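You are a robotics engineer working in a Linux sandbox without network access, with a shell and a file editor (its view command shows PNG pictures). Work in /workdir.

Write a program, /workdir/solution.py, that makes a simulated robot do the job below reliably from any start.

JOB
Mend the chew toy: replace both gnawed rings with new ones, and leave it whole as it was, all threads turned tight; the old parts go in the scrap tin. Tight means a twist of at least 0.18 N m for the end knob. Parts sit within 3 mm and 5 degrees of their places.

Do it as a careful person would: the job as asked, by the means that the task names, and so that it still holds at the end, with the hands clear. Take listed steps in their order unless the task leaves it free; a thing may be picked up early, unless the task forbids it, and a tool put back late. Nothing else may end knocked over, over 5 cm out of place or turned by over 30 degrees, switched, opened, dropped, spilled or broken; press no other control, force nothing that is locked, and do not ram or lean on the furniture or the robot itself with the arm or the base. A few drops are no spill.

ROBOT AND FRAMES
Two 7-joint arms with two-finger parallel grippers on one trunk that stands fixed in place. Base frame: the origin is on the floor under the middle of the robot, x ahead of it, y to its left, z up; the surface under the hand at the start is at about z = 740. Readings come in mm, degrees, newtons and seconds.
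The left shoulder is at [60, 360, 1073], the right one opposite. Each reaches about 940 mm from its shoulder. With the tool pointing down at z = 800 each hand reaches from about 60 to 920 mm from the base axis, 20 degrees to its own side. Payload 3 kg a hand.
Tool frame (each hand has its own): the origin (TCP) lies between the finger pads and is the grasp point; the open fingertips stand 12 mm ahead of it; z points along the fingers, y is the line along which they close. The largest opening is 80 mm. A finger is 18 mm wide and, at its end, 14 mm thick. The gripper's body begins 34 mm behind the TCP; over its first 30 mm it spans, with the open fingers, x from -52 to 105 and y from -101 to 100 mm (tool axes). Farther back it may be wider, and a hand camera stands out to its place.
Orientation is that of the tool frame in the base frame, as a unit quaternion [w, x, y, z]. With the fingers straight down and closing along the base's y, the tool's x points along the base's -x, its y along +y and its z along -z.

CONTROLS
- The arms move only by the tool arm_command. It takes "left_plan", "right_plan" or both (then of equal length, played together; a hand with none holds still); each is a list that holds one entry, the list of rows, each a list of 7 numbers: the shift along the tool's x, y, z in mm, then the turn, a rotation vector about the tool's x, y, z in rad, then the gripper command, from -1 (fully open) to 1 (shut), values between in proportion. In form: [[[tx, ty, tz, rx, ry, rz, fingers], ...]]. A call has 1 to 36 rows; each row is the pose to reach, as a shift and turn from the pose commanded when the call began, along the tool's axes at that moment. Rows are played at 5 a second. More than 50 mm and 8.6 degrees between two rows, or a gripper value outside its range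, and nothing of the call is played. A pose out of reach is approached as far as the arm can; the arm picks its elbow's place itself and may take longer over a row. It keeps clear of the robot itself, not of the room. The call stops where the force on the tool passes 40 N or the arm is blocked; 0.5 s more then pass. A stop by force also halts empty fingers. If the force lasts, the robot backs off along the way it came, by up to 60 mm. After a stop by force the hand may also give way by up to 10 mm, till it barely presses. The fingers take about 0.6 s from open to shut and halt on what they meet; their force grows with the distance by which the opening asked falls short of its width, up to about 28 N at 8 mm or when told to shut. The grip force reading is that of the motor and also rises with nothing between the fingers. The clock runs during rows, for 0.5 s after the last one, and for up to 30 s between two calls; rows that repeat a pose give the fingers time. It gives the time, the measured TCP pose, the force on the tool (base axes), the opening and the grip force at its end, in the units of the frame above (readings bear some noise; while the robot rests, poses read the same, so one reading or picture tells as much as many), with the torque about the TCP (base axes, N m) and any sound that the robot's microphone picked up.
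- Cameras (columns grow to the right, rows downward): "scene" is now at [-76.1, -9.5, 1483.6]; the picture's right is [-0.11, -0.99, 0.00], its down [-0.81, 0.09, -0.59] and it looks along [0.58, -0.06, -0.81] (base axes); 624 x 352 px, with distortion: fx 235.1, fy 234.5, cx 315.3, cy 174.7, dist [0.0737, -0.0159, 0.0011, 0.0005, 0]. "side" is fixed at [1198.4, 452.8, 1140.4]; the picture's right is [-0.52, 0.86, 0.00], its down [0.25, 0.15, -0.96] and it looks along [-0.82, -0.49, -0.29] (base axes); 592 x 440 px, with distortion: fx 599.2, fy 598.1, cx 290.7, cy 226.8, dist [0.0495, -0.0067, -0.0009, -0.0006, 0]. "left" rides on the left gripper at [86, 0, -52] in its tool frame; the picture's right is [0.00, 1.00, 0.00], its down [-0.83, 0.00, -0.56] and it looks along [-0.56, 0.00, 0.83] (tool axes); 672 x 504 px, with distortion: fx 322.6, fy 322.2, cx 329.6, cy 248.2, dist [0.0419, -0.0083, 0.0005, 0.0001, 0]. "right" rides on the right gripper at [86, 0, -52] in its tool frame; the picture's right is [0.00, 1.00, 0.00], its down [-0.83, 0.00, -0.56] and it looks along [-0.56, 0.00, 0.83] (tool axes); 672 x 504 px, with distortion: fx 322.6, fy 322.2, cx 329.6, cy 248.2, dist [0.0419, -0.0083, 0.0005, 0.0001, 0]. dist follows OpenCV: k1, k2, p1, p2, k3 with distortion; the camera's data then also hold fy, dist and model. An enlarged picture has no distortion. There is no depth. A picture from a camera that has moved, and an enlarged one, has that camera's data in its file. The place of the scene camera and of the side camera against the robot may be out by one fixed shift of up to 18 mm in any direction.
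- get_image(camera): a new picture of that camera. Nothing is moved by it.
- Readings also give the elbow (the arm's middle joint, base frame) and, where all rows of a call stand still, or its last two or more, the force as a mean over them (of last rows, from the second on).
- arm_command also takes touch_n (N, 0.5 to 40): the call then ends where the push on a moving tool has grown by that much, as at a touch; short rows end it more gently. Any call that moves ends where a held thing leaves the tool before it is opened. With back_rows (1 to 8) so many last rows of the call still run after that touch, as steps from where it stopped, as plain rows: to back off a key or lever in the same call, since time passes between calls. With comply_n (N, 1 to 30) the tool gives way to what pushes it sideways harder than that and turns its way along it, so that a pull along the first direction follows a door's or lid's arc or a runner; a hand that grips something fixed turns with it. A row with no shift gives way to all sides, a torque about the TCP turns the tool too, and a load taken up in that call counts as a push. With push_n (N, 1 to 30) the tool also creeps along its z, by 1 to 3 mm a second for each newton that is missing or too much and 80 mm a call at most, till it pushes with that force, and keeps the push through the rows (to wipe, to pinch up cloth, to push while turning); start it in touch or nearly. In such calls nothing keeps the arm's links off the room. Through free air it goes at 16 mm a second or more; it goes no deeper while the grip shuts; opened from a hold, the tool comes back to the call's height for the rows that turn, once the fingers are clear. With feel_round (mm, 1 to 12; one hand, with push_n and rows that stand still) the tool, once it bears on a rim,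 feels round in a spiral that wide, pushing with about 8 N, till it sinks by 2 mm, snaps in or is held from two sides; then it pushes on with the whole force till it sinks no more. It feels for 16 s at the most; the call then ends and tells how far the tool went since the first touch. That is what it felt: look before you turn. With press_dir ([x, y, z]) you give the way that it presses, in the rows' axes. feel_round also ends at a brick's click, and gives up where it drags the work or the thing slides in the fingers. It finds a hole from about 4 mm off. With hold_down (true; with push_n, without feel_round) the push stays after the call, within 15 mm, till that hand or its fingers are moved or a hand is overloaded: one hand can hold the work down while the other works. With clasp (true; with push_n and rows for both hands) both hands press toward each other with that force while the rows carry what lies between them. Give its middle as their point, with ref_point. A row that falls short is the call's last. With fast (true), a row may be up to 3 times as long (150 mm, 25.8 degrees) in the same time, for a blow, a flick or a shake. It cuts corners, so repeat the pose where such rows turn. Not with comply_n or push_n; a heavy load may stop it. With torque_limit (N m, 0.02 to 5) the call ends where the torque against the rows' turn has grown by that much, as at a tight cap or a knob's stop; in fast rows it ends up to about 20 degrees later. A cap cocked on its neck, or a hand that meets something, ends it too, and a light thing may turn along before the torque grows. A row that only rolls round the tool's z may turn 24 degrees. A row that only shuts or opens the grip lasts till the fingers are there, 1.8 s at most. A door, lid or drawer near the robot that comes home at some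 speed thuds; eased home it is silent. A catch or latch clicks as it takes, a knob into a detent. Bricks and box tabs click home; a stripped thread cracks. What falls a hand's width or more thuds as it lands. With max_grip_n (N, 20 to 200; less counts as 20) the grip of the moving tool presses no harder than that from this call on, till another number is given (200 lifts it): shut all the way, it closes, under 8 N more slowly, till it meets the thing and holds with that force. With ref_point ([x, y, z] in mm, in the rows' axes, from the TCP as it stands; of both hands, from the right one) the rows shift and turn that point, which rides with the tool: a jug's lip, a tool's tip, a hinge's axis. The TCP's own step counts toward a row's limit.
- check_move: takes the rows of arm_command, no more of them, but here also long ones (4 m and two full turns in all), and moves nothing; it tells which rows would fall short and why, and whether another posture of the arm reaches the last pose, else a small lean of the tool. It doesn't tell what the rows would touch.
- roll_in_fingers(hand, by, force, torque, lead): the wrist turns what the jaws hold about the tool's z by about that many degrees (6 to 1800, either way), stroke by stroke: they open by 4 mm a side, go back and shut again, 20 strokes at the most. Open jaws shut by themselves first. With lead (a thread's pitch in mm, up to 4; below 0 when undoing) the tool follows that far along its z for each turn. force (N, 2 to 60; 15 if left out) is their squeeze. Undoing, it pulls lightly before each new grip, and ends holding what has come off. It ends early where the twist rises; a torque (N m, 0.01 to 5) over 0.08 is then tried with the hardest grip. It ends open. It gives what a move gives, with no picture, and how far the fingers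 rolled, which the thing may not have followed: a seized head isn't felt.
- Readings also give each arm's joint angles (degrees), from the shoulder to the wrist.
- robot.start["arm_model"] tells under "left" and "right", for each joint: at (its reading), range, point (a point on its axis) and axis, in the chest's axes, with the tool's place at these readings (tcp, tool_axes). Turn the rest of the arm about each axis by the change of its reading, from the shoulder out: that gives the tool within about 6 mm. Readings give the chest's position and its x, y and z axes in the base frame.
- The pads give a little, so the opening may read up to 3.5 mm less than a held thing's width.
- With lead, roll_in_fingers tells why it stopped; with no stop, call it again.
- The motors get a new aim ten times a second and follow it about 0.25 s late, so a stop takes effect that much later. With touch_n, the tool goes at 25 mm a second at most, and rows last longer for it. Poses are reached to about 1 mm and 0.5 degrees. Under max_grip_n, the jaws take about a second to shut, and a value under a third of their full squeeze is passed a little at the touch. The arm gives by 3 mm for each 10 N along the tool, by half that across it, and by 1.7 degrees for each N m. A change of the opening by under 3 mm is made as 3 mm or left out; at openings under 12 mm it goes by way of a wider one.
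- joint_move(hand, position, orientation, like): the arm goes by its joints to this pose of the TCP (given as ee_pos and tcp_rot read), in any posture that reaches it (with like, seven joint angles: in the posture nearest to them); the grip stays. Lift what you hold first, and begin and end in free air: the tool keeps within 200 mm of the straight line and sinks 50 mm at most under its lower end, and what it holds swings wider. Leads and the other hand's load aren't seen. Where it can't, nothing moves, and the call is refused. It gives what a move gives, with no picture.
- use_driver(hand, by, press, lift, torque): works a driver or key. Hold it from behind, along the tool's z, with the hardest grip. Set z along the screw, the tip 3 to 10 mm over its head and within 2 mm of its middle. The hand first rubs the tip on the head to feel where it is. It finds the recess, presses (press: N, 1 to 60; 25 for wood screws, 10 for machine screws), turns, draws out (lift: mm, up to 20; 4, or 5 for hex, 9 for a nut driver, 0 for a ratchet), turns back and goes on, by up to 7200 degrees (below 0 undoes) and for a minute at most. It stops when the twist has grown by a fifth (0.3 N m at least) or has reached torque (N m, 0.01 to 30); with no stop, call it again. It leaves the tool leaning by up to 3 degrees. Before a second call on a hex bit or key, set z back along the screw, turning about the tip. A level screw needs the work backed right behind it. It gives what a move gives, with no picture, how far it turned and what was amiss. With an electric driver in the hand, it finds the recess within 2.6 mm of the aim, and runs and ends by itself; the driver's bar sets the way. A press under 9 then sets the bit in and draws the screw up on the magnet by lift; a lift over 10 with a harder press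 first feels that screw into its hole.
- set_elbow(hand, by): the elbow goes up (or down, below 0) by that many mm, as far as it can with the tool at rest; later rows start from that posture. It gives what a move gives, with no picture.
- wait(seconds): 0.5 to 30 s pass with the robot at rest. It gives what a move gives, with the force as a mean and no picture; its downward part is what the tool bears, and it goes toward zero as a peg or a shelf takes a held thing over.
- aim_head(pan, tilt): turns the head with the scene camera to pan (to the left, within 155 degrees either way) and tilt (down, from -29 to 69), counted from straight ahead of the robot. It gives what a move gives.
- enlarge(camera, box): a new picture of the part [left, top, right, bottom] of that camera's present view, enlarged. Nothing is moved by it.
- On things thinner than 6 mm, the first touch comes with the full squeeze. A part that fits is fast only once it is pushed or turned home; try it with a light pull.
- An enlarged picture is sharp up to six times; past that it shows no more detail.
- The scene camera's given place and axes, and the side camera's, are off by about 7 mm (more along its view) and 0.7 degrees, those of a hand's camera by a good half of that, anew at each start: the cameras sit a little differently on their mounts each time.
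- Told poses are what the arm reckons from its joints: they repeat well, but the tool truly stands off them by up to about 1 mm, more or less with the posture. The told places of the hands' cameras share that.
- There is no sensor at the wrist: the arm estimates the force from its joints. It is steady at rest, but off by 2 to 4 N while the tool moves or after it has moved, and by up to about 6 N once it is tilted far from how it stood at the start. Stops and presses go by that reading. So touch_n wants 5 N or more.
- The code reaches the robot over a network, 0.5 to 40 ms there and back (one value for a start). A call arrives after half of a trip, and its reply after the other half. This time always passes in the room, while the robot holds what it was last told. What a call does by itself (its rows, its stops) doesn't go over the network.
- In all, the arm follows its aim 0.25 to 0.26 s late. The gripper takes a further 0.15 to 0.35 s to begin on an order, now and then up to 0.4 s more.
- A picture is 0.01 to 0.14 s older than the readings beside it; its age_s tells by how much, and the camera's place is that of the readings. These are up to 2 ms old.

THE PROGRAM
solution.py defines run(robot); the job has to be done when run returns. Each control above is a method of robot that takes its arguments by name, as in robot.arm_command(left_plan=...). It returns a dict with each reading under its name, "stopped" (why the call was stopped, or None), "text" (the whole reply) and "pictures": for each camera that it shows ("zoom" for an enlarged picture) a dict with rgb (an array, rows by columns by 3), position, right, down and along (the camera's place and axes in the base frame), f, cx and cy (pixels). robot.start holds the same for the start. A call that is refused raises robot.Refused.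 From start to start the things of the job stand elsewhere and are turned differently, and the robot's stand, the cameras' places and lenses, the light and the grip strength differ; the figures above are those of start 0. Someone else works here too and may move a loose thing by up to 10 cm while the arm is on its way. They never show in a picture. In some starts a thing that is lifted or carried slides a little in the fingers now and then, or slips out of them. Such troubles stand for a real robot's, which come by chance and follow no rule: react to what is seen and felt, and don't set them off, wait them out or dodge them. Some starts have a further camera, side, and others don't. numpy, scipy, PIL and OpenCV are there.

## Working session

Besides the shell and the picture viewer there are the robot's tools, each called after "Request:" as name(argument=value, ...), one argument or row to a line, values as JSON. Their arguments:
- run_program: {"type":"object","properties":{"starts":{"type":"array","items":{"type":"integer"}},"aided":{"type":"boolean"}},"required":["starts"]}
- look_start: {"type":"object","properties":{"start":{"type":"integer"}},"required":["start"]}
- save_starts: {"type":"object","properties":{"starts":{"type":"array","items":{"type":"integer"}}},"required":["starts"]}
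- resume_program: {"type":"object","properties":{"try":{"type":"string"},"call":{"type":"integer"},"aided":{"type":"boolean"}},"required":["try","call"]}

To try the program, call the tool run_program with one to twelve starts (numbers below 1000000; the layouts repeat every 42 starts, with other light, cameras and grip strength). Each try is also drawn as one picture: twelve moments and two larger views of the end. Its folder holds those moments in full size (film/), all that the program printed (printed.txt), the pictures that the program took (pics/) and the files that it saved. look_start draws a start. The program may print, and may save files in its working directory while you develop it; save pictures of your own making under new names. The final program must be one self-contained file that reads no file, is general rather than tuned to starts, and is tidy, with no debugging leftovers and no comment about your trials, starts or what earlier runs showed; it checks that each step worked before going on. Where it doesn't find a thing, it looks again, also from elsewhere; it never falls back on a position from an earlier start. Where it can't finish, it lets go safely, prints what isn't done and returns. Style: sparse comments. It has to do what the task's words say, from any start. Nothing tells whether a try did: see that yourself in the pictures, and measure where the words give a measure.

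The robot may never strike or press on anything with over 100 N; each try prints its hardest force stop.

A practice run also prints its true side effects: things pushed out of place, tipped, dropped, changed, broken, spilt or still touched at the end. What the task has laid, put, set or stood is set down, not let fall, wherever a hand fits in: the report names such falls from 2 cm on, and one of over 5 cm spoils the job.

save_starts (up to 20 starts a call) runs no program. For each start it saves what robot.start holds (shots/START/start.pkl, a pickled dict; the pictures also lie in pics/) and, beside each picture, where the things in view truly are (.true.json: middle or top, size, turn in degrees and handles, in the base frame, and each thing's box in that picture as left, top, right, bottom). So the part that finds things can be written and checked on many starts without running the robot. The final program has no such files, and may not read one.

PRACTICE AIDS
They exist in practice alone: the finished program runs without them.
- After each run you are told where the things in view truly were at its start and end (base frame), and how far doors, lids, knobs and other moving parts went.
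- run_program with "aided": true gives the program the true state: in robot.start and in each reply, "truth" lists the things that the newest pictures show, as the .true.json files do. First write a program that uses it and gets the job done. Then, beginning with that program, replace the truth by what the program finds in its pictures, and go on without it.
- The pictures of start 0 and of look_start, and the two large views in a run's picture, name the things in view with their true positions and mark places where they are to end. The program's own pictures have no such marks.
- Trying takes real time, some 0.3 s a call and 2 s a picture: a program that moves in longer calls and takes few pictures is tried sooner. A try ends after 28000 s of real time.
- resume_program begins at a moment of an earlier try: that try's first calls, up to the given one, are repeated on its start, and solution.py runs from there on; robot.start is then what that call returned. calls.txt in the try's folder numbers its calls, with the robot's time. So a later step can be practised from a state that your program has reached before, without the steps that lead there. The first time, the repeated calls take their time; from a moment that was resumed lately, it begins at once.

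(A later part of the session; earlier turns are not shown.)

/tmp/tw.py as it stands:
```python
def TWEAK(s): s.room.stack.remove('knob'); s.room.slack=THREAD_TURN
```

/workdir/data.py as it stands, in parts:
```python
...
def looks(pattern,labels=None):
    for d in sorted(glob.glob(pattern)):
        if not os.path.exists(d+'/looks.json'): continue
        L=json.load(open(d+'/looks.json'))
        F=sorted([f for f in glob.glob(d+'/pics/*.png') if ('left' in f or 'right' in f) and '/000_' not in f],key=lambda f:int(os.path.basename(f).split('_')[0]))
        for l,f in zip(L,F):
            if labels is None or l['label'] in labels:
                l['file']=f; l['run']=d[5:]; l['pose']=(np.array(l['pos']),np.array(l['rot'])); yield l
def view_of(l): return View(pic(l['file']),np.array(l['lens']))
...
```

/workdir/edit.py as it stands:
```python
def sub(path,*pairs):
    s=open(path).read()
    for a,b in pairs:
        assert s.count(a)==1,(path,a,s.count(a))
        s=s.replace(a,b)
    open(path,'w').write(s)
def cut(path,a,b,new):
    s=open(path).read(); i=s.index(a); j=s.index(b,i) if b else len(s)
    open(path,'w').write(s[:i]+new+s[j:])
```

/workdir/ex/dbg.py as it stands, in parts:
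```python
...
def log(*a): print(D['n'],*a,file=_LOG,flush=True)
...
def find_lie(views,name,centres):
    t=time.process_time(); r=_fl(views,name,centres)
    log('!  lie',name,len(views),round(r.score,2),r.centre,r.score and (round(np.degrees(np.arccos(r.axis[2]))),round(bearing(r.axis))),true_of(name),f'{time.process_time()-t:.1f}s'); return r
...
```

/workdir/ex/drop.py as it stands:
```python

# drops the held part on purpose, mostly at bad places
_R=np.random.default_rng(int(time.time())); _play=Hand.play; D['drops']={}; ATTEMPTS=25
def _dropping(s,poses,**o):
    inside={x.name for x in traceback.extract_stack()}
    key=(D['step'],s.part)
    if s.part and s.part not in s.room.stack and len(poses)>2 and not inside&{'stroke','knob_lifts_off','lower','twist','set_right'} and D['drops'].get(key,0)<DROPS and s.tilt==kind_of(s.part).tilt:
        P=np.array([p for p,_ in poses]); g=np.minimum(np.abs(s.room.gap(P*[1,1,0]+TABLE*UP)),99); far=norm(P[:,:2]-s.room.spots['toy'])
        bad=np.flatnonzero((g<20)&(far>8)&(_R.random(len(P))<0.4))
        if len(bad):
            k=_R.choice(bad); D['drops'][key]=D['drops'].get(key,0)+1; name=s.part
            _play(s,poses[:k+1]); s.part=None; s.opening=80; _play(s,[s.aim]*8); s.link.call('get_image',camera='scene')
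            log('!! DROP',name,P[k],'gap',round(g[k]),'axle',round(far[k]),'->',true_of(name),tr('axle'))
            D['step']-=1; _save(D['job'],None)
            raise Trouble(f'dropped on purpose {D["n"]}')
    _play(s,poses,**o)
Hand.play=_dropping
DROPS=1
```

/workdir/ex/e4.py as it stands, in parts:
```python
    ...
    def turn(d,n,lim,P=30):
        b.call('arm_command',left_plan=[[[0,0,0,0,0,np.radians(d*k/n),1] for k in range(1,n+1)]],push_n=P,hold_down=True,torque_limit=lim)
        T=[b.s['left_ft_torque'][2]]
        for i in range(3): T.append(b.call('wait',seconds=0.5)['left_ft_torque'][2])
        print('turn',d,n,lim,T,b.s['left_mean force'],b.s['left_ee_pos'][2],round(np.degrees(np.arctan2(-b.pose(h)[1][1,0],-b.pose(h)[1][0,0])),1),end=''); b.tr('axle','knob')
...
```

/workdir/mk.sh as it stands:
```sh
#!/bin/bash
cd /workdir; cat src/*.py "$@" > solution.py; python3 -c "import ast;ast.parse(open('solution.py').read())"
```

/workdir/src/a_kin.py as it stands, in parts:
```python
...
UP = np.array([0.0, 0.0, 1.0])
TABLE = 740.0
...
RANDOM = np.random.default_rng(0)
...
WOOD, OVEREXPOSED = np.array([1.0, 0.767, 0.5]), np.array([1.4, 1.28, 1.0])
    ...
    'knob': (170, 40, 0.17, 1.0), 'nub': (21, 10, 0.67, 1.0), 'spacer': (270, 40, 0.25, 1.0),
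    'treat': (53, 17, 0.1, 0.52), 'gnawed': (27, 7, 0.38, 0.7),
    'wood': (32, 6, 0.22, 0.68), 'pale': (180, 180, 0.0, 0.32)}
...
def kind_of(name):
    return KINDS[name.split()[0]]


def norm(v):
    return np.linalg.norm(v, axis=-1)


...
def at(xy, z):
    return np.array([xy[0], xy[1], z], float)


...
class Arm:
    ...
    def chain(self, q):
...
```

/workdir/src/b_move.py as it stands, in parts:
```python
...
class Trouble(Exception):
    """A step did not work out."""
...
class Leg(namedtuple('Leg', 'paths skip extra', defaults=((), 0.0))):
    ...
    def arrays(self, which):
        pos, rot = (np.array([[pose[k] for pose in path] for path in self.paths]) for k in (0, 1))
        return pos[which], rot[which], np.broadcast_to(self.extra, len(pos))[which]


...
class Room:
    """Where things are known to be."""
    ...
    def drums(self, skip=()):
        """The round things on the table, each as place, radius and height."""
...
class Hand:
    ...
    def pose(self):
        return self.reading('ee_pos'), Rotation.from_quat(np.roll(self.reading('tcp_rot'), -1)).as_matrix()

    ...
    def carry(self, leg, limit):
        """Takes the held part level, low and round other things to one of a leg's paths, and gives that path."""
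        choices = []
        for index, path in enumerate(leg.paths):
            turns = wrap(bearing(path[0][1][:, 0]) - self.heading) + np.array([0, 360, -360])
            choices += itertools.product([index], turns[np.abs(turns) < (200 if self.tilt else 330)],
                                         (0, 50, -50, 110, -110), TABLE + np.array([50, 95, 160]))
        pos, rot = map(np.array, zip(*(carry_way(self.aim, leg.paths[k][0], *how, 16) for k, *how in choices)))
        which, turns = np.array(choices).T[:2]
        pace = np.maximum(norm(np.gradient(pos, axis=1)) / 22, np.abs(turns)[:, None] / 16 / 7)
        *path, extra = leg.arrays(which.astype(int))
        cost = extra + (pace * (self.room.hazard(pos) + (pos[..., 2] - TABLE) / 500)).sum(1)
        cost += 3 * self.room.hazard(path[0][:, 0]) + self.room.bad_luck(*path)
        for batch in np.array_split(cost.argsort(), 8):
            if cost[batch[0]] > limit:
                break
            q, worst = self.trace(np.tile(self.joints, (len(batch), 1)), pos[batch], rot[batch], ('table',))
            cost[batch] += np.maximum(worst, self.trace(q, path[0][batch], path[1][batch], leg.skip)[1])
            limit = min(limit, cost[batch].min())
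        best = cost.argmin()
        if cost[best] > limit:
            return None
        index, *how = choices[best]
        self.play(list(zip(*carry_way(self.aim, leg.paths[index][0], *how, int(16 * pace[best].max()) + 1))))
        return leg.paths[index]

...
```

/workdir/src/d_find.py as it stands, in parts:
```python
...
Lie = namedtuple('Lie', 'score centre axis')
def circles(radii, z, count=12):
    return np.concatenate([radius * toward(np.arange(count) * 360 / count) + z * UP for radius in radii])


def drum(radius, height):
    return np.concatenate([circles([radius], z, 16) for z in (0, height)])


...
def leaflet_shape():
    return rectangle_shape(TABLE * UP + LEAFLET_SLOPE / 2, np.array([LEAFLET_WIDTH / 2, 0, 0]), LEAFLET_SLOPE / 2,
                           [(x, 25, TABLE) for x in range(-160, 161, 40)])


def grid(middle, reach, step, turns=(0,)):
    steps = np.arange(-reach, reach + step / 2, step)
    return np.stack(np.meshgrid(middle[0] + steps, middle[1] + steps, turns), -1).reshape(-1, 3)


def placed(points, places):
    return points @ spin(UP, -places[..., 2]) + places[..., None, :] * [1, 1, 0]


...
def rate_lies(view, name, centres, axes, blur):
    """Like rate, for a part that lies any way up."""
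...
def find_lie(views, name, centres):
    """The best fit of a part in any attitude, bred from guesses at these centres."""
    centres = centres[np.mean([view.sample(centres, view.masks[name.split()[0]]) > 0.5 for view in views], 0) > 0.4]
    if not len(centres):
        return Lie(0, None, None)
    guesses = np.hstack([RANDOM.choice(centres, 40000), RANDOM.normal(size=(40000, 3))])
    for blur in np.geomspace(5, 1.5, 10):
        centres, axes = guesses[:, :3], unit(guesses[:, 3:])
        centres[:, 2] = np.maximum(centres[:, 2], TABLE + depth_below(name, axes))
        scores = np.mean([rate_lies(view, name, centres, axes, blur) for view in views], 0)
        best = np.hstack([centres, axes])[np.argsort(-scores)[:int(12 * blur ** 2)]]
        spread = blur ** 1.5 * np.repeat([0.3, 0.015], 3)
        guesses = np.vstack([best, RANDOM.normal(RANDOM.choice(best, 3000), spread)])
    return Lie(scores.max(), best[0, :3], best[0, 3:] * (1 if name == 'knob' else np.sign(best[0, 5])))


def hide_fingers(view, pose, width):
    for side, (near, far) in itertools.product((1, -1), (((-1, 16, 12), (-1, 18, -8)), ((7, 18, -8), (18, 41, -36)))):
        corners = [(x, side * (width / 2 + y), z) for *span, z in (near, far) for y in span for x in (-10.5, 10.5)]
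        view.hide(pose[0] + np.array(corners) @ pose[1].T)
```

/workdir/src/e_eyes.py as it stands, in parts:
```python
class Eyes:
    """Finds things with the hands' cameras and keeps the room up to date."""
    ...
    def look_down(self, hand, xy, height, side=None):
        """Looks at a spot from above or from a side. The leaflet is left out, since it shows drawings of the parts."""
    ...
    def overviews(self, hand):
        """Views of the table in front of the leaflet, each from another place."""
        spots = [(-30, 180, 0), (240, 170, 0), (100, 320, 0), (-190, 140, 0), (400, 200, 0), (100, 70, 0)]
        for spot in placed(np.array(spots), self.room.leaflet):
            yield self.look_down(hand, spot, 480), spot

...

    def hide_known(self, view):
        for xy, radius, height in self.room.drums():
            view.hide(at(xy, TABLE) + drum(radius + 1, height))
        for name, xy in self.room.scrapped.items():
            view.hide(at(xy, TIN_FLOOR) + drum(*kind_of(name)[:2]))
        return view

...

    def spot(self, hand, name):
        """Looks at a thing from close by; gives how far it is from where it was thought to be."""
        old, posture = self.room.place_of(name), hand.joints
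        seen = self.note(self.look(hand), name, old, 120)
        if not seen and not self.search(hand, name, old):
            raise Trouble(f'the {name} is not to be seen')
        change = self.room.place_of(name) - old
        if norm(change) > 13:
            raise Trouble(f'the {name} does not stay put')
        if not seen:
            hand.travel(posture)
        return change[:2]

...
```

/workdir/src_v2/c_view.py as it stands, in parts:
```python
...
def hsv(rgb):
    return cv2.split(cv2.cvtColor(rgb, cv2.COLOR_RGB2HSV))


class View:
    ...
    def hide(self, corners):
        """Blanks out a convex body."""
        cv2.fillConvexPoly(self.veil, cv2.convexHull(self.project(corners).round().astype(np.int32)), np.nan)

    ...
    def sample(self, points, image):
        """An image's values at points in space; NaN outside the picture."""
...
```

View /workdir/v/a.jpg

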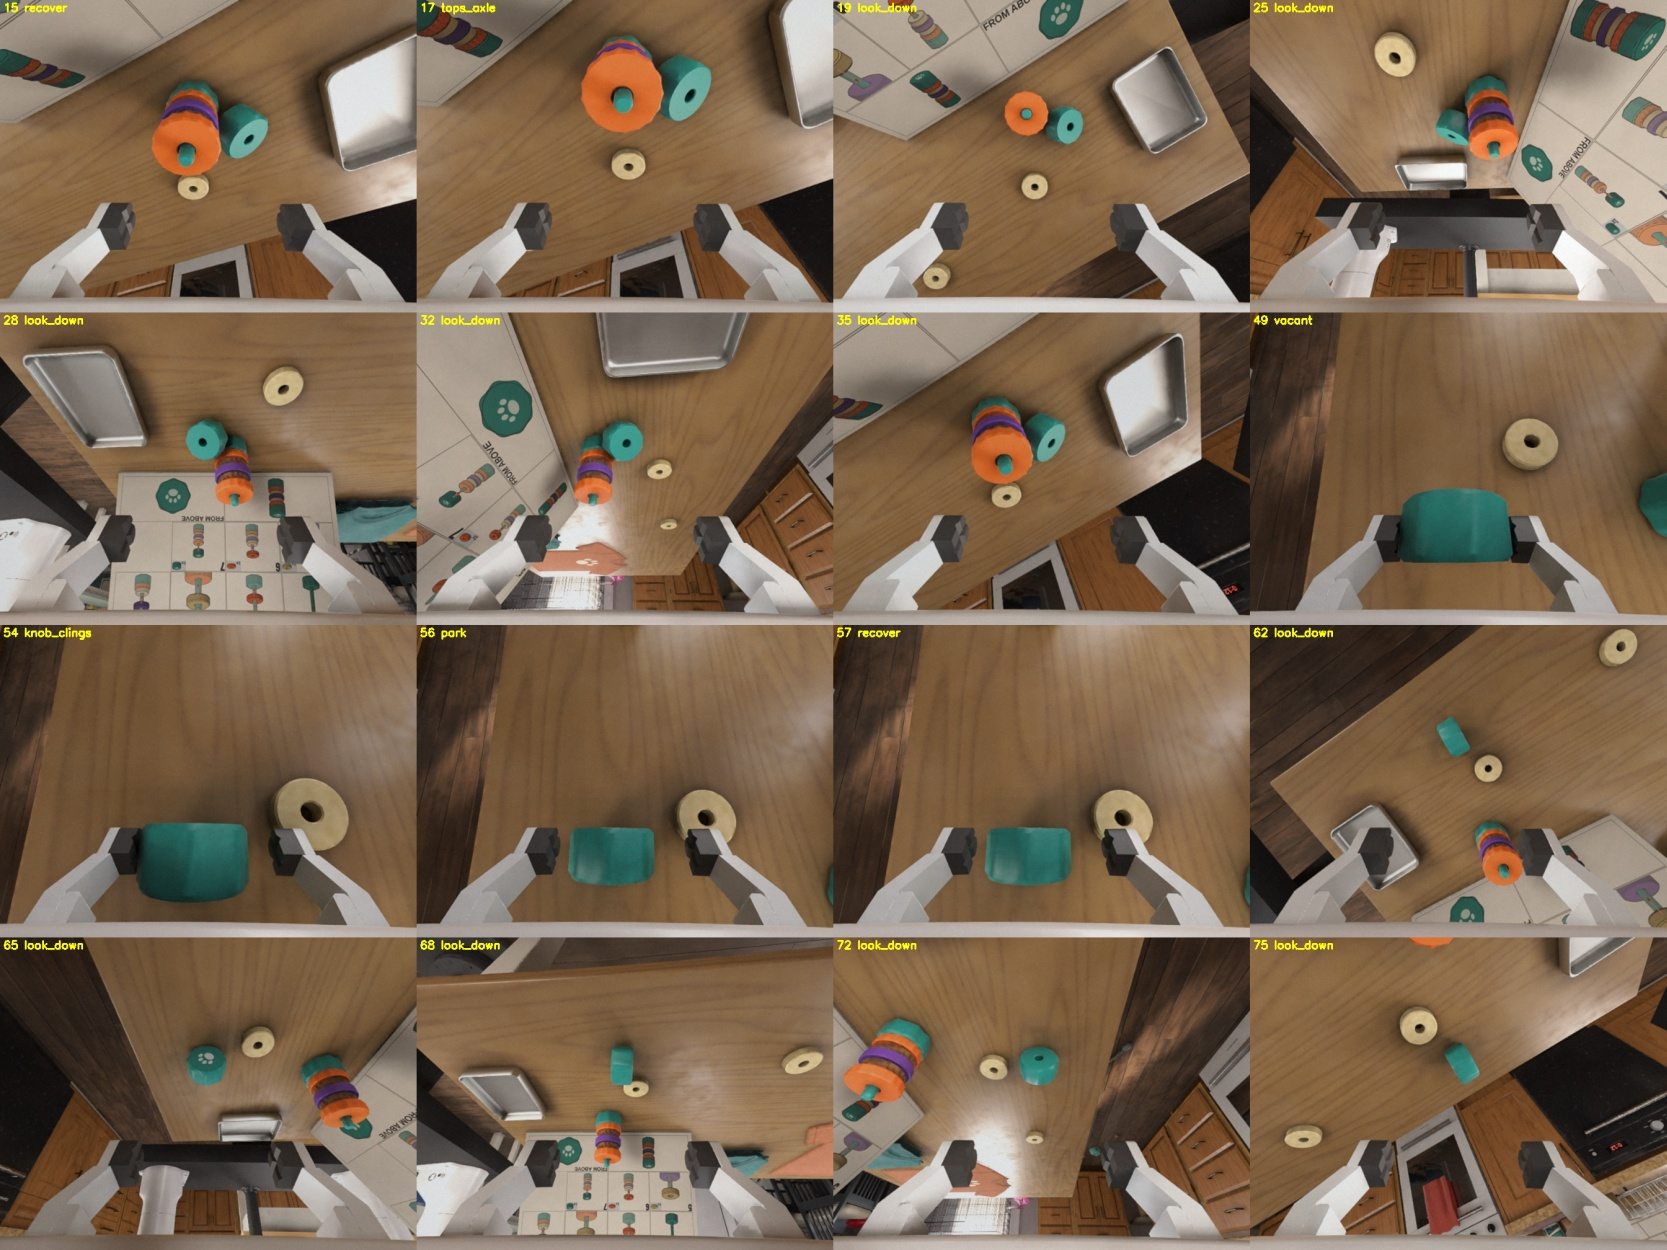

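```bash
cd /workdir && python3 - <<'E'
from edit import *
sub('src/b_move.py',('''        which, turns = np.array(choices).T[:2]
        pace = np.maximum(norm(np.gradient(pos, axis=1)) / 22, np.abs(turns)[:, None] / 16 / 7)
        *path, extra = leg.arrays(which.astype(int))
''','''        turn = np.degrees(Rotation.from_matrix(rot[:, 0].transpose(0, 2, 1) @ rot[:, 1]).magnitude())
        pace = np.maximum(norm(np.gradient(pos, axis=1)) / 22, turn[:, None] / 7)
        *path, extra = leg.arrays([choice[0] for choice in choices])
'''))
sub('src/d_find.py',('''        scores = np.mean([rate_lies(view, name, centres, axes, blur) for view in views], 0)
        best = np.hstack([centres, axes])[np.argsort(-scores)[:int(12 * blur ** 2)]]
''','''        scores = np.array([rate_lies(view, name, centres, axes, blur) for view in views])
        order = np.argsort(-scores.sum(0))
        best = np.hstack([centres, axes])[order[:int(12 * blur ** 2)]]
'''),
('''    return Lie(scores.max(), best[0, :3], best[0, 3:] * (1 if name == 'knob' else np.sign(best[0, 5])))
''','''    centre, axis = best[0].reshape(2, 3)
    return Lie(np.percentile(scores[:, order[0]], 70), centre, -axis if name != 'knob' and axis[2] < 0 else axis)
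'''))
E
./res.sh runs/043_start18/state_14.pkl /tmp/tw.py ex/drop.py
```

```text
(no output)
```

Request:
resume_program(
  try="043_start18",
  call=125,
  aided=true,
)

```text
start 18: the program ran to its end; ended at 1592 s after 884 calls; force stops 0; side effects: ct gnawed1 was dropped, not set down; picture: runs/045_start18/film.png
truly, at the start (base frame, mm): chew toy axle middle [601.0, 19.0, 797.0], turned 120.0 degrees; nub ring middle [601.0, 19.0, 777.0], turned 120.0 degrees; new treat ring middle [912.0, 194.0, 747.0], turned 108.0 degrees; spacer ring middle [601.0, 19.0, 805.0], turned 120.0 degrees; new treat ring middle [659.0, 131.0, 747.0], turned -44.0 degrees; nub ring middle [601.0, 19.0, 833.0], turned 120.0 degrees; end knob middle [601.0, 19.0, 855.0], turned 120.0 degrees; gnawed ring middle [601.0, 19.0, 791.0], turned 120.0 degrees; gnawed ring middle [601.0, 19.0, 819.0], turned 120.0 degrees; scrap top [416.0, 105.0, 744.0], turned -176.0 degrees; leaflet middle [599.0, -148.0, 873.0], turned -179.0 degrees; scrap tin middle [416.0, 105.0, 751.0], turned -176.0 degrees
truly, at the end (base frame, mm): chew toy axle middle [604.0, 17.0, 797.0], turned 131.0 degrees; nub ring middle [605.0, 17.0, 777.0], turned 131.0 degrees; new treat ring middle [912.0, 194.0, 747.0], turned 108.0 degrees; spacer ring middle [607.0, 86.0, 747.0], turned -139.0 degrees; new treat ring middle [659.0, 131.0, 747.0], turned -43.0 degrees; nub ring middle [663.0, 198.0, 747.0], turned 176.0 degrees; end knob middle [504.0, 237.0, 755.0], turned 171.0 degrees; gnawed ring middle [605.0, 82.0, 761.0], turned 131.0 degrees; gnawed ring middle [418.0, 76.0, 751.0], turned -138.0 degrees; scrap top [416.0, 105.0, 744.0], turned -176.0 degrees
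Not done, since gnawed 1 is not to be seen: move gnawed 1 to the tin; move treat 1 to the axle; move spacer to the axle; move treat 2 to the axle; move nub 2 to the axle; screw the knob on tight
```

```bash
cd /workdir && cat > dr.sh <<'E'
for d in "$@"; do echo "-- $d $(tail -1 $d/printed.txt | cut -c1-100)"; grep -E "DROP|lie .* 4 0|TROUBLE|! +#|moved|near leaf|blocked|righted|slack" $d/log.txt | grep -v "on purpose\|heard: thud" | sed 's/the commanded pose.*//' | cut -c1-${W:-165} | head -${N:-30}; done
E
chmod +x dr.sh; ./dr.sh runs/045*; ./mk.sh ex/dbg.py ex/drop.py
```

```text
-- runs/045_start18 Not done, since gnawed 1 is not to be seen: move gnawed 1 to the tin; move treat 1 to the axle; move
35 !  lie knob 4 0.73 [563.7  58.8 767.2] (149, -38) end kn [563, 60, 768] y97 t146 2.8s
49 !  righted left 52.0 18.4 [-0.0, 0.0, -1.0] end kn [563, 60, 828] y99 t149
74 !  lie knob 4 0.94 [576.4 259.4 768.9] (92, 89) end kn [577, 259, 769] y-1 t90 2.8s
86 !  righted left 52.0 0 [0.0, -0.59, -0.81] end kn [577, 260, 828] y-1 t90
105 !! DROP nub 2 [618.8  35.1 884.2] gap 0 axle 24 -> nub ri [604, 17, 777] y130 t0 | nub ri [642, 108, 758] y146 t153 chew t [603, 18, 797] y131 t0
126 !  lie nub 2 4 0 None 0 nub ri [604, 17, 777] y130 t0 | nub ri [642, 108, 758] y146 t153 0.1s
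145 !  lie nub 2 4 0.67 [642.2 107.5 756.4] (22, -123) nub ri [604, 17, 777] y130 t0 | nub ri [642, 108, 758] y146 t153 4.2s
151 !  righted left 52.0 0 [-0.25, -0.43, -0.87] nub ri [604, 17, 777] y130 t0 | nub ri [642, 107, 817] y146 t154
170 !! DROP gnawed 2 [611.4  61.2 884.3] gap 17 axle 46 -> gnawed [604, 17, 791] y130 t0 | gnawed [611, 59, 875] y130 t0 chew t [604, 18, 797] y131 t0
212 !! DROP spacer [604.   40.9 884.2] gap 0 axle 24 -> spacer [603, 38, 875] y130 t0 chew t [604, 18, 797] y131 t0
224 !! DROP gnawed 1 [604.2  83.6 884.2] gap 0 axle 67 -> gnawed [605, 82, 761] y131 t0 | gnawed [418, 76, 751] y-138 t180 chew t [604, 17, 797] y131 t0
249 !  lie gnawed 1 4 0.39 [683.9 327.3 763. ] (90, -86) gnawed [605, 82, 761] y131 t0 | gnawed [418, 76, 751] y-138 t180 4.2s
267 !  lie gnawed 1 4 0.33 [649.3 340.9 794.9] (39, 94) gnawed [605, 82, 761] y131 t0 | gnawed [418, 76, 751] y-138 t180 3.7s
285 !  lie gnawed 1 4 0.24 [477.2 142.6 772.6] (85, -174) gnawed [605, 82, 761] y131 t0 | gnawed [418, 76, 751] y-138 t180 3.6s
303 !  lie gnawed 1 4 0.45 [826.3 339.5 765.1] (84, -86) gnawed [605, 82, 761] y131 t0 | gnawed [418, 76, 751] y-138 t180 3.7s
319 !  lie gnawed 1 4 0.22 [480.9 111.9 768.1] (80, 10) gnawed [605, 82, 761] y131 t0 | gnawed [418, 76, 751] y-138 t180 4.0s
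337 !  lie gnawed 1 4 0.44 [848.8 341.6 764.2] (83, -83) gnawed [605, 82, 761] y131 t0 | gnawed [418, 76, 751] y-138 t180 3.5s
351 !  lie gnawed 1 4 0.2 [492.3 124.8 763. ] (47, -173) gnawed [605, 82, 761] y131 t0 | gnawed [418, 76, 751] y-138 t180 3.8s
351 !! TROUBLE in recover : gnawed 1 is not to be seen < recover locate
380 !  lie gnawed 1 4 0.48 [675.5 330.6 771.6] (80, -79) gnawed [605, 82, 761] y131 t0 | gnawed [418, 76, 751] y-138 t180 3.9s
396 !  lie gnawed 1 4 0.36 [708.9 353.  762.1] (52, -89) gnawed [605, 82, 761] y131 t0 | gnawed [418, 76, 751] y-138 t180 4.2s
414 !  lie gnawed 1 4 0.25 [479.3 105.7 773.9] (87, -172) gnawed [605, 82, 761] y131 t0 | gnawed [418, 76, 751] y-138 t180 3.9s
433 !  lie gnawed 1 4 0.34 [849.1 342.2 769.2] (82, -85) gnawed [605, 82, 761] y131 t0 | gnawed [418, 76, 751] y-138 t180 3.6s
449 !  lie gnawed 1 4 0.19 [491.9 128.1 765.8] (56, -173) gnawed [605, 82, 761] y131 t0 | gnawed [418, 76, 751] y-138 t180 4.2s
467 !  lie gnawed 1 4 0.51 [859.5 342.8 763.2] (88, -86) gnawed [605, 82, 761] y131 t0 | gnawed [418, 76, 751] y-138 t180 4.3s
467 !! TROUBLE in set_right : neither hand gets there < set_right choose
487 !  lie gnawed 1 4 0.23 [492.2 126.6 763.1] (48, -176) gnawed [605, 82, 761] y131 t0 | gnawed [418, 76, 751] y-138 t180 4.1s
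503 !  lie gnawed 1 4 0.27 [716.3 354.5 762.1] (52, -87) gnawed [605, 82, 761] y131 t0 | gnawed [418, 76, 751] y-138 t180 4.2s
520 !  lie gnawed 1 4 0.22 [492.4 107.4 762.6] (45, -179) gnawed [605, 82, 761] y131 t0 | gnawed [418, 76, 751] y-138 t180 4.0s
533 !  lie gnawed 1 4 0.3 [475.4  97.6 764.7] (85, 0) gnawed [605, 82, 761] y131 t0 | gnawed [418, 76, 751] y-138 t180 3.5s
```

```bash
cd /workdir && cat > t.py <<'E'
exec(open('data.py').read())
import collections
seen=collections.Counter(); ims=[]
for l in looks('runs/04*',('tops_axle','recover','look_down','scrap','ring_offset','spot','park')):
    G=[np.array(t['centre']) for t in l['truth'] if 'gnawed' in t['name'] and t['centre'][2]<765]
    if not G or seen[l['run']]>=2: continue
    v=view_of(l); hide_fingers(v,l['pose'],l['width'])
    P=G[0]+circles([11,14,17,20],7,40)
    if l['part'] or np.isnan(v.sample(P,v.shades)).any(): continue
    rgb = cv2.GaussianBlur(v.rgb, (0, 0), 0.9) / 255
    hue, saturation, value = hsv(rgb)
    wood = (np.abs(hue - 33) < 9) & (np.abs(saturation - 0.5) < 0.17) & (np.abs(value - 0.68) < 0.3)
    gains = WOOD / np.median(rgb[wood & (saturation >= np.median(saturation[wood]))], 0); rgb *= np.clip(gains / gains[1], 0.85, 1.18)
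    H,S,V=hsv(rgb); seen[l['run']]+=1
    print(l['run'],l['n'],'gn hue',np.percentile(v.sample(P,H),[5,50,95]).round(),'sat',np.percentile(v.sample(P,S),[5,50,95]),'wood',np.percentile(H[wood],[5,50,95]).round(),np.percentile(S[wood],[5,50,95]))
E
python3 t.py
```

```text
040_start13 197 gn hue [26. 27. 28.] sat [0.5  0.53 0.55] wood [27. 32. 34.] [0.33 0.47 0.52]
040_start13 229 gn hue [26. 27. 28.] sat [0.48 0.51 0.53] wood [26. 32. 35.] [0.32 0.46 0.52]
040_start19 171 gn hue [26. 28. 29.] sat [0.52 0.56 0.58] wood [30. 33. 35.] [0.36 0.47 0.55]
040_start19 175 gn hue [26. 27. 28.] sat [0.42 0.53 0.55] wood [31. 33. 34.] [0.35 0.47 0.53]
040_start2 185 gn hue [25. 27. 28.] sat [0.48 0.52 0.54] wood [28. 33. 34.] [0.4  0.48 0.52]
040_start2 225 gn hue [24. 26. 28.] sat [0.49 0.53 0.55] wood [27. 31. 34.] [0.35 0.46 0.53]
041_start19 174 gn hue [27. 28. 29.] sat [0.51 0.55 0.58] wood [29. 32. 33.] [0.32 0.46 0.53]
041_start19 212 gn hue [26. 28. 29.] sat [0.53 0.56 0.58] wood [28. 33. 35.] [0.36 0.47 0.55]
041_start2 174 gn hue [25. 27. 28.] sat [0.48 0.52 0.54] wood [28. 33. 34.] [0.4  0.48 0.52]
041_start2 191 gn hue [26. 28. 29.] sat [0.46 0.53 0.55] wood [29. 32. 35.] [0.36 0.48 0.52]
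041_start36 178 gn hue [26. 27. 28.] sat [0.53 0.57 0.58] wood [26. 32. 34.] [0.4  0.48 0.55]
041_start36 214 gn hue [26. 27. 28.] sat [0.5  0.53 0.56] wood [24. 31. 33.] [0.33 0.45 0.53]
042_start10 157 gn hue [26. 27. 29.] sat [0.47 0.51 0.53] wood [29. 33. 35.] [0.42 0.47 0.52]
042_start10 190 gn hue [26. 28. 29.] sat [0.48 0.51 0.52] wood [28. 34. 36.] [0.43 0.47 0.52]
042_start11 176 gn hue [25. 27. 28.] sat [0.5  0.53 0.54] wood [25. 32. 33.] [0.31 0.48 0.52]
042_start11 213 gn hue [26. 28. 29.] sat [0.5  0.53 0.54] wood [26. 32. 34.] [0.27 0.48 0.53]
042_start12 174 gn hue [27. 28. 28.] sat [0.53 0.56 0.57] wood [27. 32. 35.] [0.43 0.47 0.55]
042_start12 215 gn hue [27. 28. 29.] sat [0.54 0.57 0.59] wood [27. 32. 34.] [0.45 0.49 0.57]
042_start14 183 gn hue [26. 27. 28.] sat [0.5  0.54 0.56] wood [30. 32. 33.] [0.41 0.47 0.53]
042_start14 187 gn hue [26. 27. 28.] sat [0.48 0.54 0.56] wood [30. 32. 34.] [0.4  0.47 0.52]
042_start15 169 gn hue [26. 28. 29.] sat [0.5  0.53 0.55] wood [27. 33. 35.] [0.33 0.45 0.52]
042_start15 204 gn hue [26. 28. 29.] sat [0.49 0.52 0.54] wood [26. 32. 35.] [0.32 0.45 0.52]
042_start16 178 gn hue [26. 27. 28.] sat [0.52 0.55 0.56] wood [28. 32. 34.] [0.38 0.48 0.53]
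042_start16 198 gn hue [25. 26. 27.] sat [0.44 0.49 0.51] wood [28. 32. 34.] [0.4  0.47 0.52]
042_start8 164 gn hue [27. 28. 28.] sat [0.51 0.55 0.56] wood [30. 32. 34.] [0.4  0.47 0.52]
042_start8 197 gn hue [26. 27. 28.] sat [0.5  0.55 0.56] wood [28. 32. 33.] [0.39 0.47 0.54]
042_start9 158 gn hue [26. 27. 28.] sat [0.52 0.55 0.57] wood [28. 32. 34.] [0.4  0.49 0.52]
042_start9 163 gn hue [26. 28. 29.] sat [0.47 0.53 0.55] wood [29. 33. 34.] [0.4  0.48 0.53]
043_start17 255 gn hue [26. 27. 28.] sat [0.49 0.53 0.54] wood [27. 32. 33.] [0.4  0.48 0.52]
043_start17 260 gn hue [26. 27. 28.] sat [0.44 0.48 0.5 ] wood [30. 32. 34.] [0.36 0.46 0.52]
043_start20 243 gn hue [26. 27. 28.] sat [0.53 0.57 0.58] wood [27. 32. 34.] [0.41 0.48 0.55]
043_start20 291 gn hue [27. 28. 29.] sat [0.49 0.54 0.56] wood [29. 33. 35.] [0.38 0.47 0.53]
043_start21 243 gn hue [26. 28. 28.] sat [0.49 0.53 0.54] wood [27. 32. 37.] [0.34 0.47 0.52]
043_start21 341 gn hue [26. 28. 28.] sat [0.5  0.53 0.55] wood [27. 32. 36.] [0.35 0.48 0.52]
045_start18 188 gn hue [26. 27. 28.] sat [0.52 0.54 0.56] wood [29. 32. 34.] [0.36 0.48 0.53]
045_start18 190 gn hue [26. 27. 29.] sat [0.52 0.54 0.57] wood [28. 33. 35.] [0.37 0.48 0.54]
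```

```bash
cd /workdir && python3 - <<'E'
from edit import *
sub('src/a_kin.py',("'gnawed': (27, 7, 0.38, 0.7)","'gnawed': (26, 4.5, 0.38, 0.7)"))
cut('src/e_eyes.py',"    def hide_known(","    def spot(self",'''    def lie_in(self, views, name, centres):
        """Fits a part to views in which the toy and the part's twin are blanked out."""
        room = self.room
        unlike = [other for other in room.spots if other.split()[0] not in ('toy', name.split()[0])]
        known = list(room.drums(unlike)) + [(xy, kind_of(other).radius, 18) for other, xy in room.scrapped.items()]
        for view, (xy, radius, height) in itertools.product(views, known):
            view.hide(at(xy, TABLE) + drum(radius, height))
        lie = find_lie(views, name, centres)
        return lie if lie.score > 0.57 else None

    def locate(self, hand, name, near):
        """Finds a part however it lies: first from afar, then from all sides."""
        for view, spot in itertools.chain([(self.look_down(hand, near, 340), near)], self.overviews(hand)):
            lie = self.lie_in([view], name, grid(spot, 400, 4) + (TABLE + 12) * UP)
            if lie:
                views = [self.look_down(hand, lie.centre, 240, side) for side in (0, 90, 180, 270)]
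                lie = self.lie_in(views, name, RANDOM.normal(lie.centre, 15, (20000, 3)))
            if lie:
                return lie
        raise Trouble(f'{name} is not to be seen')

''')
E
cat > t_lie.py <<'E'
exec(open('data.py').read())
E_=Eyes(None,Room())
for l in looks(sys.argv[1],('look_down',)):
    if not l.get('lost') or not int(sys.argv[2])<=l['n']<=int(sys.argv[3]): continue
    v=view_of(l); hide_fingers(v,l['pose'],l['width']); v.hide(placed(leaflet_shape().border,np.array(l['leaflet'])))
    R=E_.room; R.stack=l['stack']; R.spots={k:np.array(x) for k,x in l['spots'].items()}; R.scrapped={k:np.array(x) for k,x in l['scrapped'].items()}
    mid=v.position+v.axes[:,2]*(TABLE-v.position[2])/v.axes[2,2]; C=grid(mid,400,4)+752*UP
    E_.lie_in([v],l['lost'],C[:1]); L=find_lie([v],l['lost'],C)
    print(l['run'],l['n'],l['lost'],round(L.score,2),L.centre,[t['centre'] for t in l['truth'] if l['lost'].split()[0] in t['name']])
E
python3 t_lie.py runs/045_start18 100 330;  python3 t_close.py 'runs/04[25]*' 2>&1| grep gnawed
```

```text
045_start18 112 nub 2 1.0 [639.77 107.05 760.29] [[604.0, 17.0, 777.0], [642.0, 108.0, 758.0]]
045_start18 117 nub 2 0.83 [650.3  116.33 761.19] [[604.0, 17.0, 777.0], [642.0, 108.0, 758.0]]
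045_start18 119 nub 2 0.74 [642.32 118.94 759.12] [[604.0, 17.0, 777.0], [642.0, 108.0, 758.0]]
045_start18 123 nub 2 0.63 [537.56 635.82 772.64] [[604.0, 17.0, 777.0], [642.0, 108.0, 758.0]]
045_start18 126 nub 2 0.31 [665.02 462.03 762.86] [[604.0, 17.0, 777.0], [642.0, 108.0, 758.0]]
045_start18 128 nub 2 0.99 [638.98 106.54 762.15] [[604.0, 17.0, 777.0], [642.0, 108.0, 758.0]]
045_start18 135 nub 2 0.99 [643.64 106.45 758.12] [[604.0, 17.0, 777.0], [642.0, 108.0, 758.0]]
045_start18 138 nub 2 0.99 [642.2  110.72 758.26] [[604.0, 17.0, 777.0], [642.0, 108.0, 758.0]]
045_start18 142 nub 2 1.0 [642.09 107.9  755.43] [[604.0, 17.0, 777.0], [642.0, 108.0, 758.0]]
045_start18 145 nub 2 0.47 [326.46 202.15 762.61] [[604.0, 17.0, 777.0], [642.0, 108.0, 758.0]]
045_start18 231 gnawed 1 0.55 [560.15 316.61 762.75] [[605.0, 82.0, 761.0], [418.0, 76.0, 751.0]]
045_start18 233 gnawed 1 0.87 [603.55  79.57 747.87] [[605.0, 82.0, 761.0], [418.0, 76.0, 751.0]]
045_start18 239 gnawed 1 0.82 [590.42  67.59 748.06] [[605.0, 82.0, 761.0], [418.0, 76.0, 751.0]]
045_start18 242 gnawed 1 0.63 [339.62 170.94 759.63] [[605.0, 82.0, 761.0], [418.0, 76.0, 751.0]]
045_start18 246 gnawed 1 0.85 [1057.9   734.43  766.4 ] [[605.0, 82.0, 761.0], [418.0, 76.0, 751.0]]
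045_start18 249 gnawed 1 0.84 [750.4  719.62 770.89] [[605.0, 82.0, 761.0], [418.0, 76.0, 751.0]]
045_start18 251 gnawed 1 0.74 [603.82  77.73 748.81] [[605.0, 82.0, 761.0], [418.0, 76.0, 751.0]]
045_start18 257 gnawed 1 0.83 [594.57  71.05 751.43] [[605.0, 82.0, 761.0], [418.0, 76.0, 751.0]]
045_start18 260 gnawed 1 0.65 [346.95 176.99 762.99] [[605.0, 82.0, 761.0], [418.0, 76.0, 751.0]]
045_start18 264 gnawed 1 0.87 [1063.57  742.76  762.37] [[605.0, 82.0, 761.0], [418.0, 76.0, 751.0]]
045_start18 267 gnawed 1 0.84 [752.79 737.75 775.82] [[605.0, 82.0, 761.0], [418.0, 76.0, 751.0]]
045_start18 273 gnawed 1 0.59 [602.11  78.24 753.63] [[605.0, 82.0, 761.0], [418.0, 76.0, 751.0]]
045_start18 275 gnawed 1 0.79 [600.97  83.09 751.6 ] [[605.0, 82.0, 761.0], [418.0, 76.0, 751.0]]
045_start18 278 gnawed 1 0.79 [608.03  76.9  752.88] [[605.0, 82.0, 761.0], [418.0, 76.0, 751.0]]
045_start18 282 gnawed 1 0.83 [620.54  84.01 748.38] [[605.0, 82.0, 761.0], [418.0, 76.0, 751.0]]
045_start18 285 gnawed 1 0.73 [650.24 507.71 773.6 ] [[605.0, 82.0, 761.0], [418.0, 76.0, 751.0]]
045_start18 287 gnawed 1 0.86 [845.22 337.1  768.83] [[605.0, 82.0, 761.0], [418.0, 76.0, 751.0]]
045_start18 293 gnawed 1 0.7 [574.57 538.6  761.28] [[605.0, 82.0, 761.0], [418.0, 76.0, 751.0]]
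045_start18 295 gnawed 1 0.84 [1049.05  379.15  765.53] [[605.0, 82.0, 761.0], [418.0, 76.0, 751.0]]
045_start18 299 gnawed 1 0.74 [862.18 400.62 774.09] [[605.0, 82.0, 761.0], [418.0, 76.0, 751.0]]
045_start18 303 gnawed 1 0.78 [830.85 691.04 763.28] [[605.0, 82.0, 761.0], [418.0, 76.0, 751.0]]
045_start18 306 gnawed 1 0.82 [610.11  82.68 753.87] [[605.0, 82.0, 761.0], [418.0, 76.0, 751.0]]
045_start18 309 gnawed 1 0.79 [603.03  80.79 754.7 ] [[605.0, 82.0, 761.0], [418.0, 76.0, 751.0]]
045_start18 312 gnawed 1 0.61 [606.87  82.94 759.5 ] [[605.0, 82.0, 761.0], [418.0, 76.0, 751.0]]
045_start18 316 gnawed 1 0.83 [621.13  81.42 749.64] [[605.0, 82.0, 761.0], [418.0, 76.0, 751.0]]
045_start18 319 gnawed 1 0.74 [607.11  86.8  755.92] [[605.0, 82.0, 761.0], [418.0, 76.0, 751.0]]
045_start18 325 gnawed 1 0.75 [605.71  76.6  758.28] [[605.0, 82.0, 761.0], [418.0, 76.0, 751.0]]
045_start18 327 gnawed 1 0.64 [939.32 438.78 764.26] [[605.0, 82.0, 761.0], [418.0, 76.0, 751.0]]
045_start18 329 gnawed 1 0.81 [1039.87  377.31  765.01] [[605.0, 82.0, 761.0], [418.0, 76.0, 751.0]]
042_start10 175 park ('toy/gnawed', 'near') 0.00 nan [0.33] 207_left.png
045_start18 119 look_down ('toy/gnawed', 'far') 0.00 nan [0.79] 267_left.png
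045_start18 135 look_down ('toy/gnawed', 'far') 0.00 nan [0.73] 285_left.png
045_start18 138 look_down ('toy/gnawed', 'far') 0.00 nan [0.81] 288_left.png
('gnawed', 'near') 2 score [0.82 0.82 0.82] err [0.3  0.39 0.41] false 0.3
('toy/gnawed', 'far') 7 score [0.   0.   0.85] err [2.08 4.69 5.49] false 0.81
('toy/gnawed', 'near') 19 score [0. 1. 1.] err [0.77 1.51 1.79] false 0.33
```

```bash
cd /workdir && wc -l src/*.py && cat mk.sh
```

```text
  215 src/a_kin.py
  435 src/b_move.py
   99 src/c_view.py
  191 src/d_find.py
  204 src/e_eyes.py
  515 src/f_job.py
 1659 total
#!/bin/bash
cd /workdir; cat src/*.py "$@" > solution.py; python3 -c "import ast;ast.parse(open('solution.py').read())"
```

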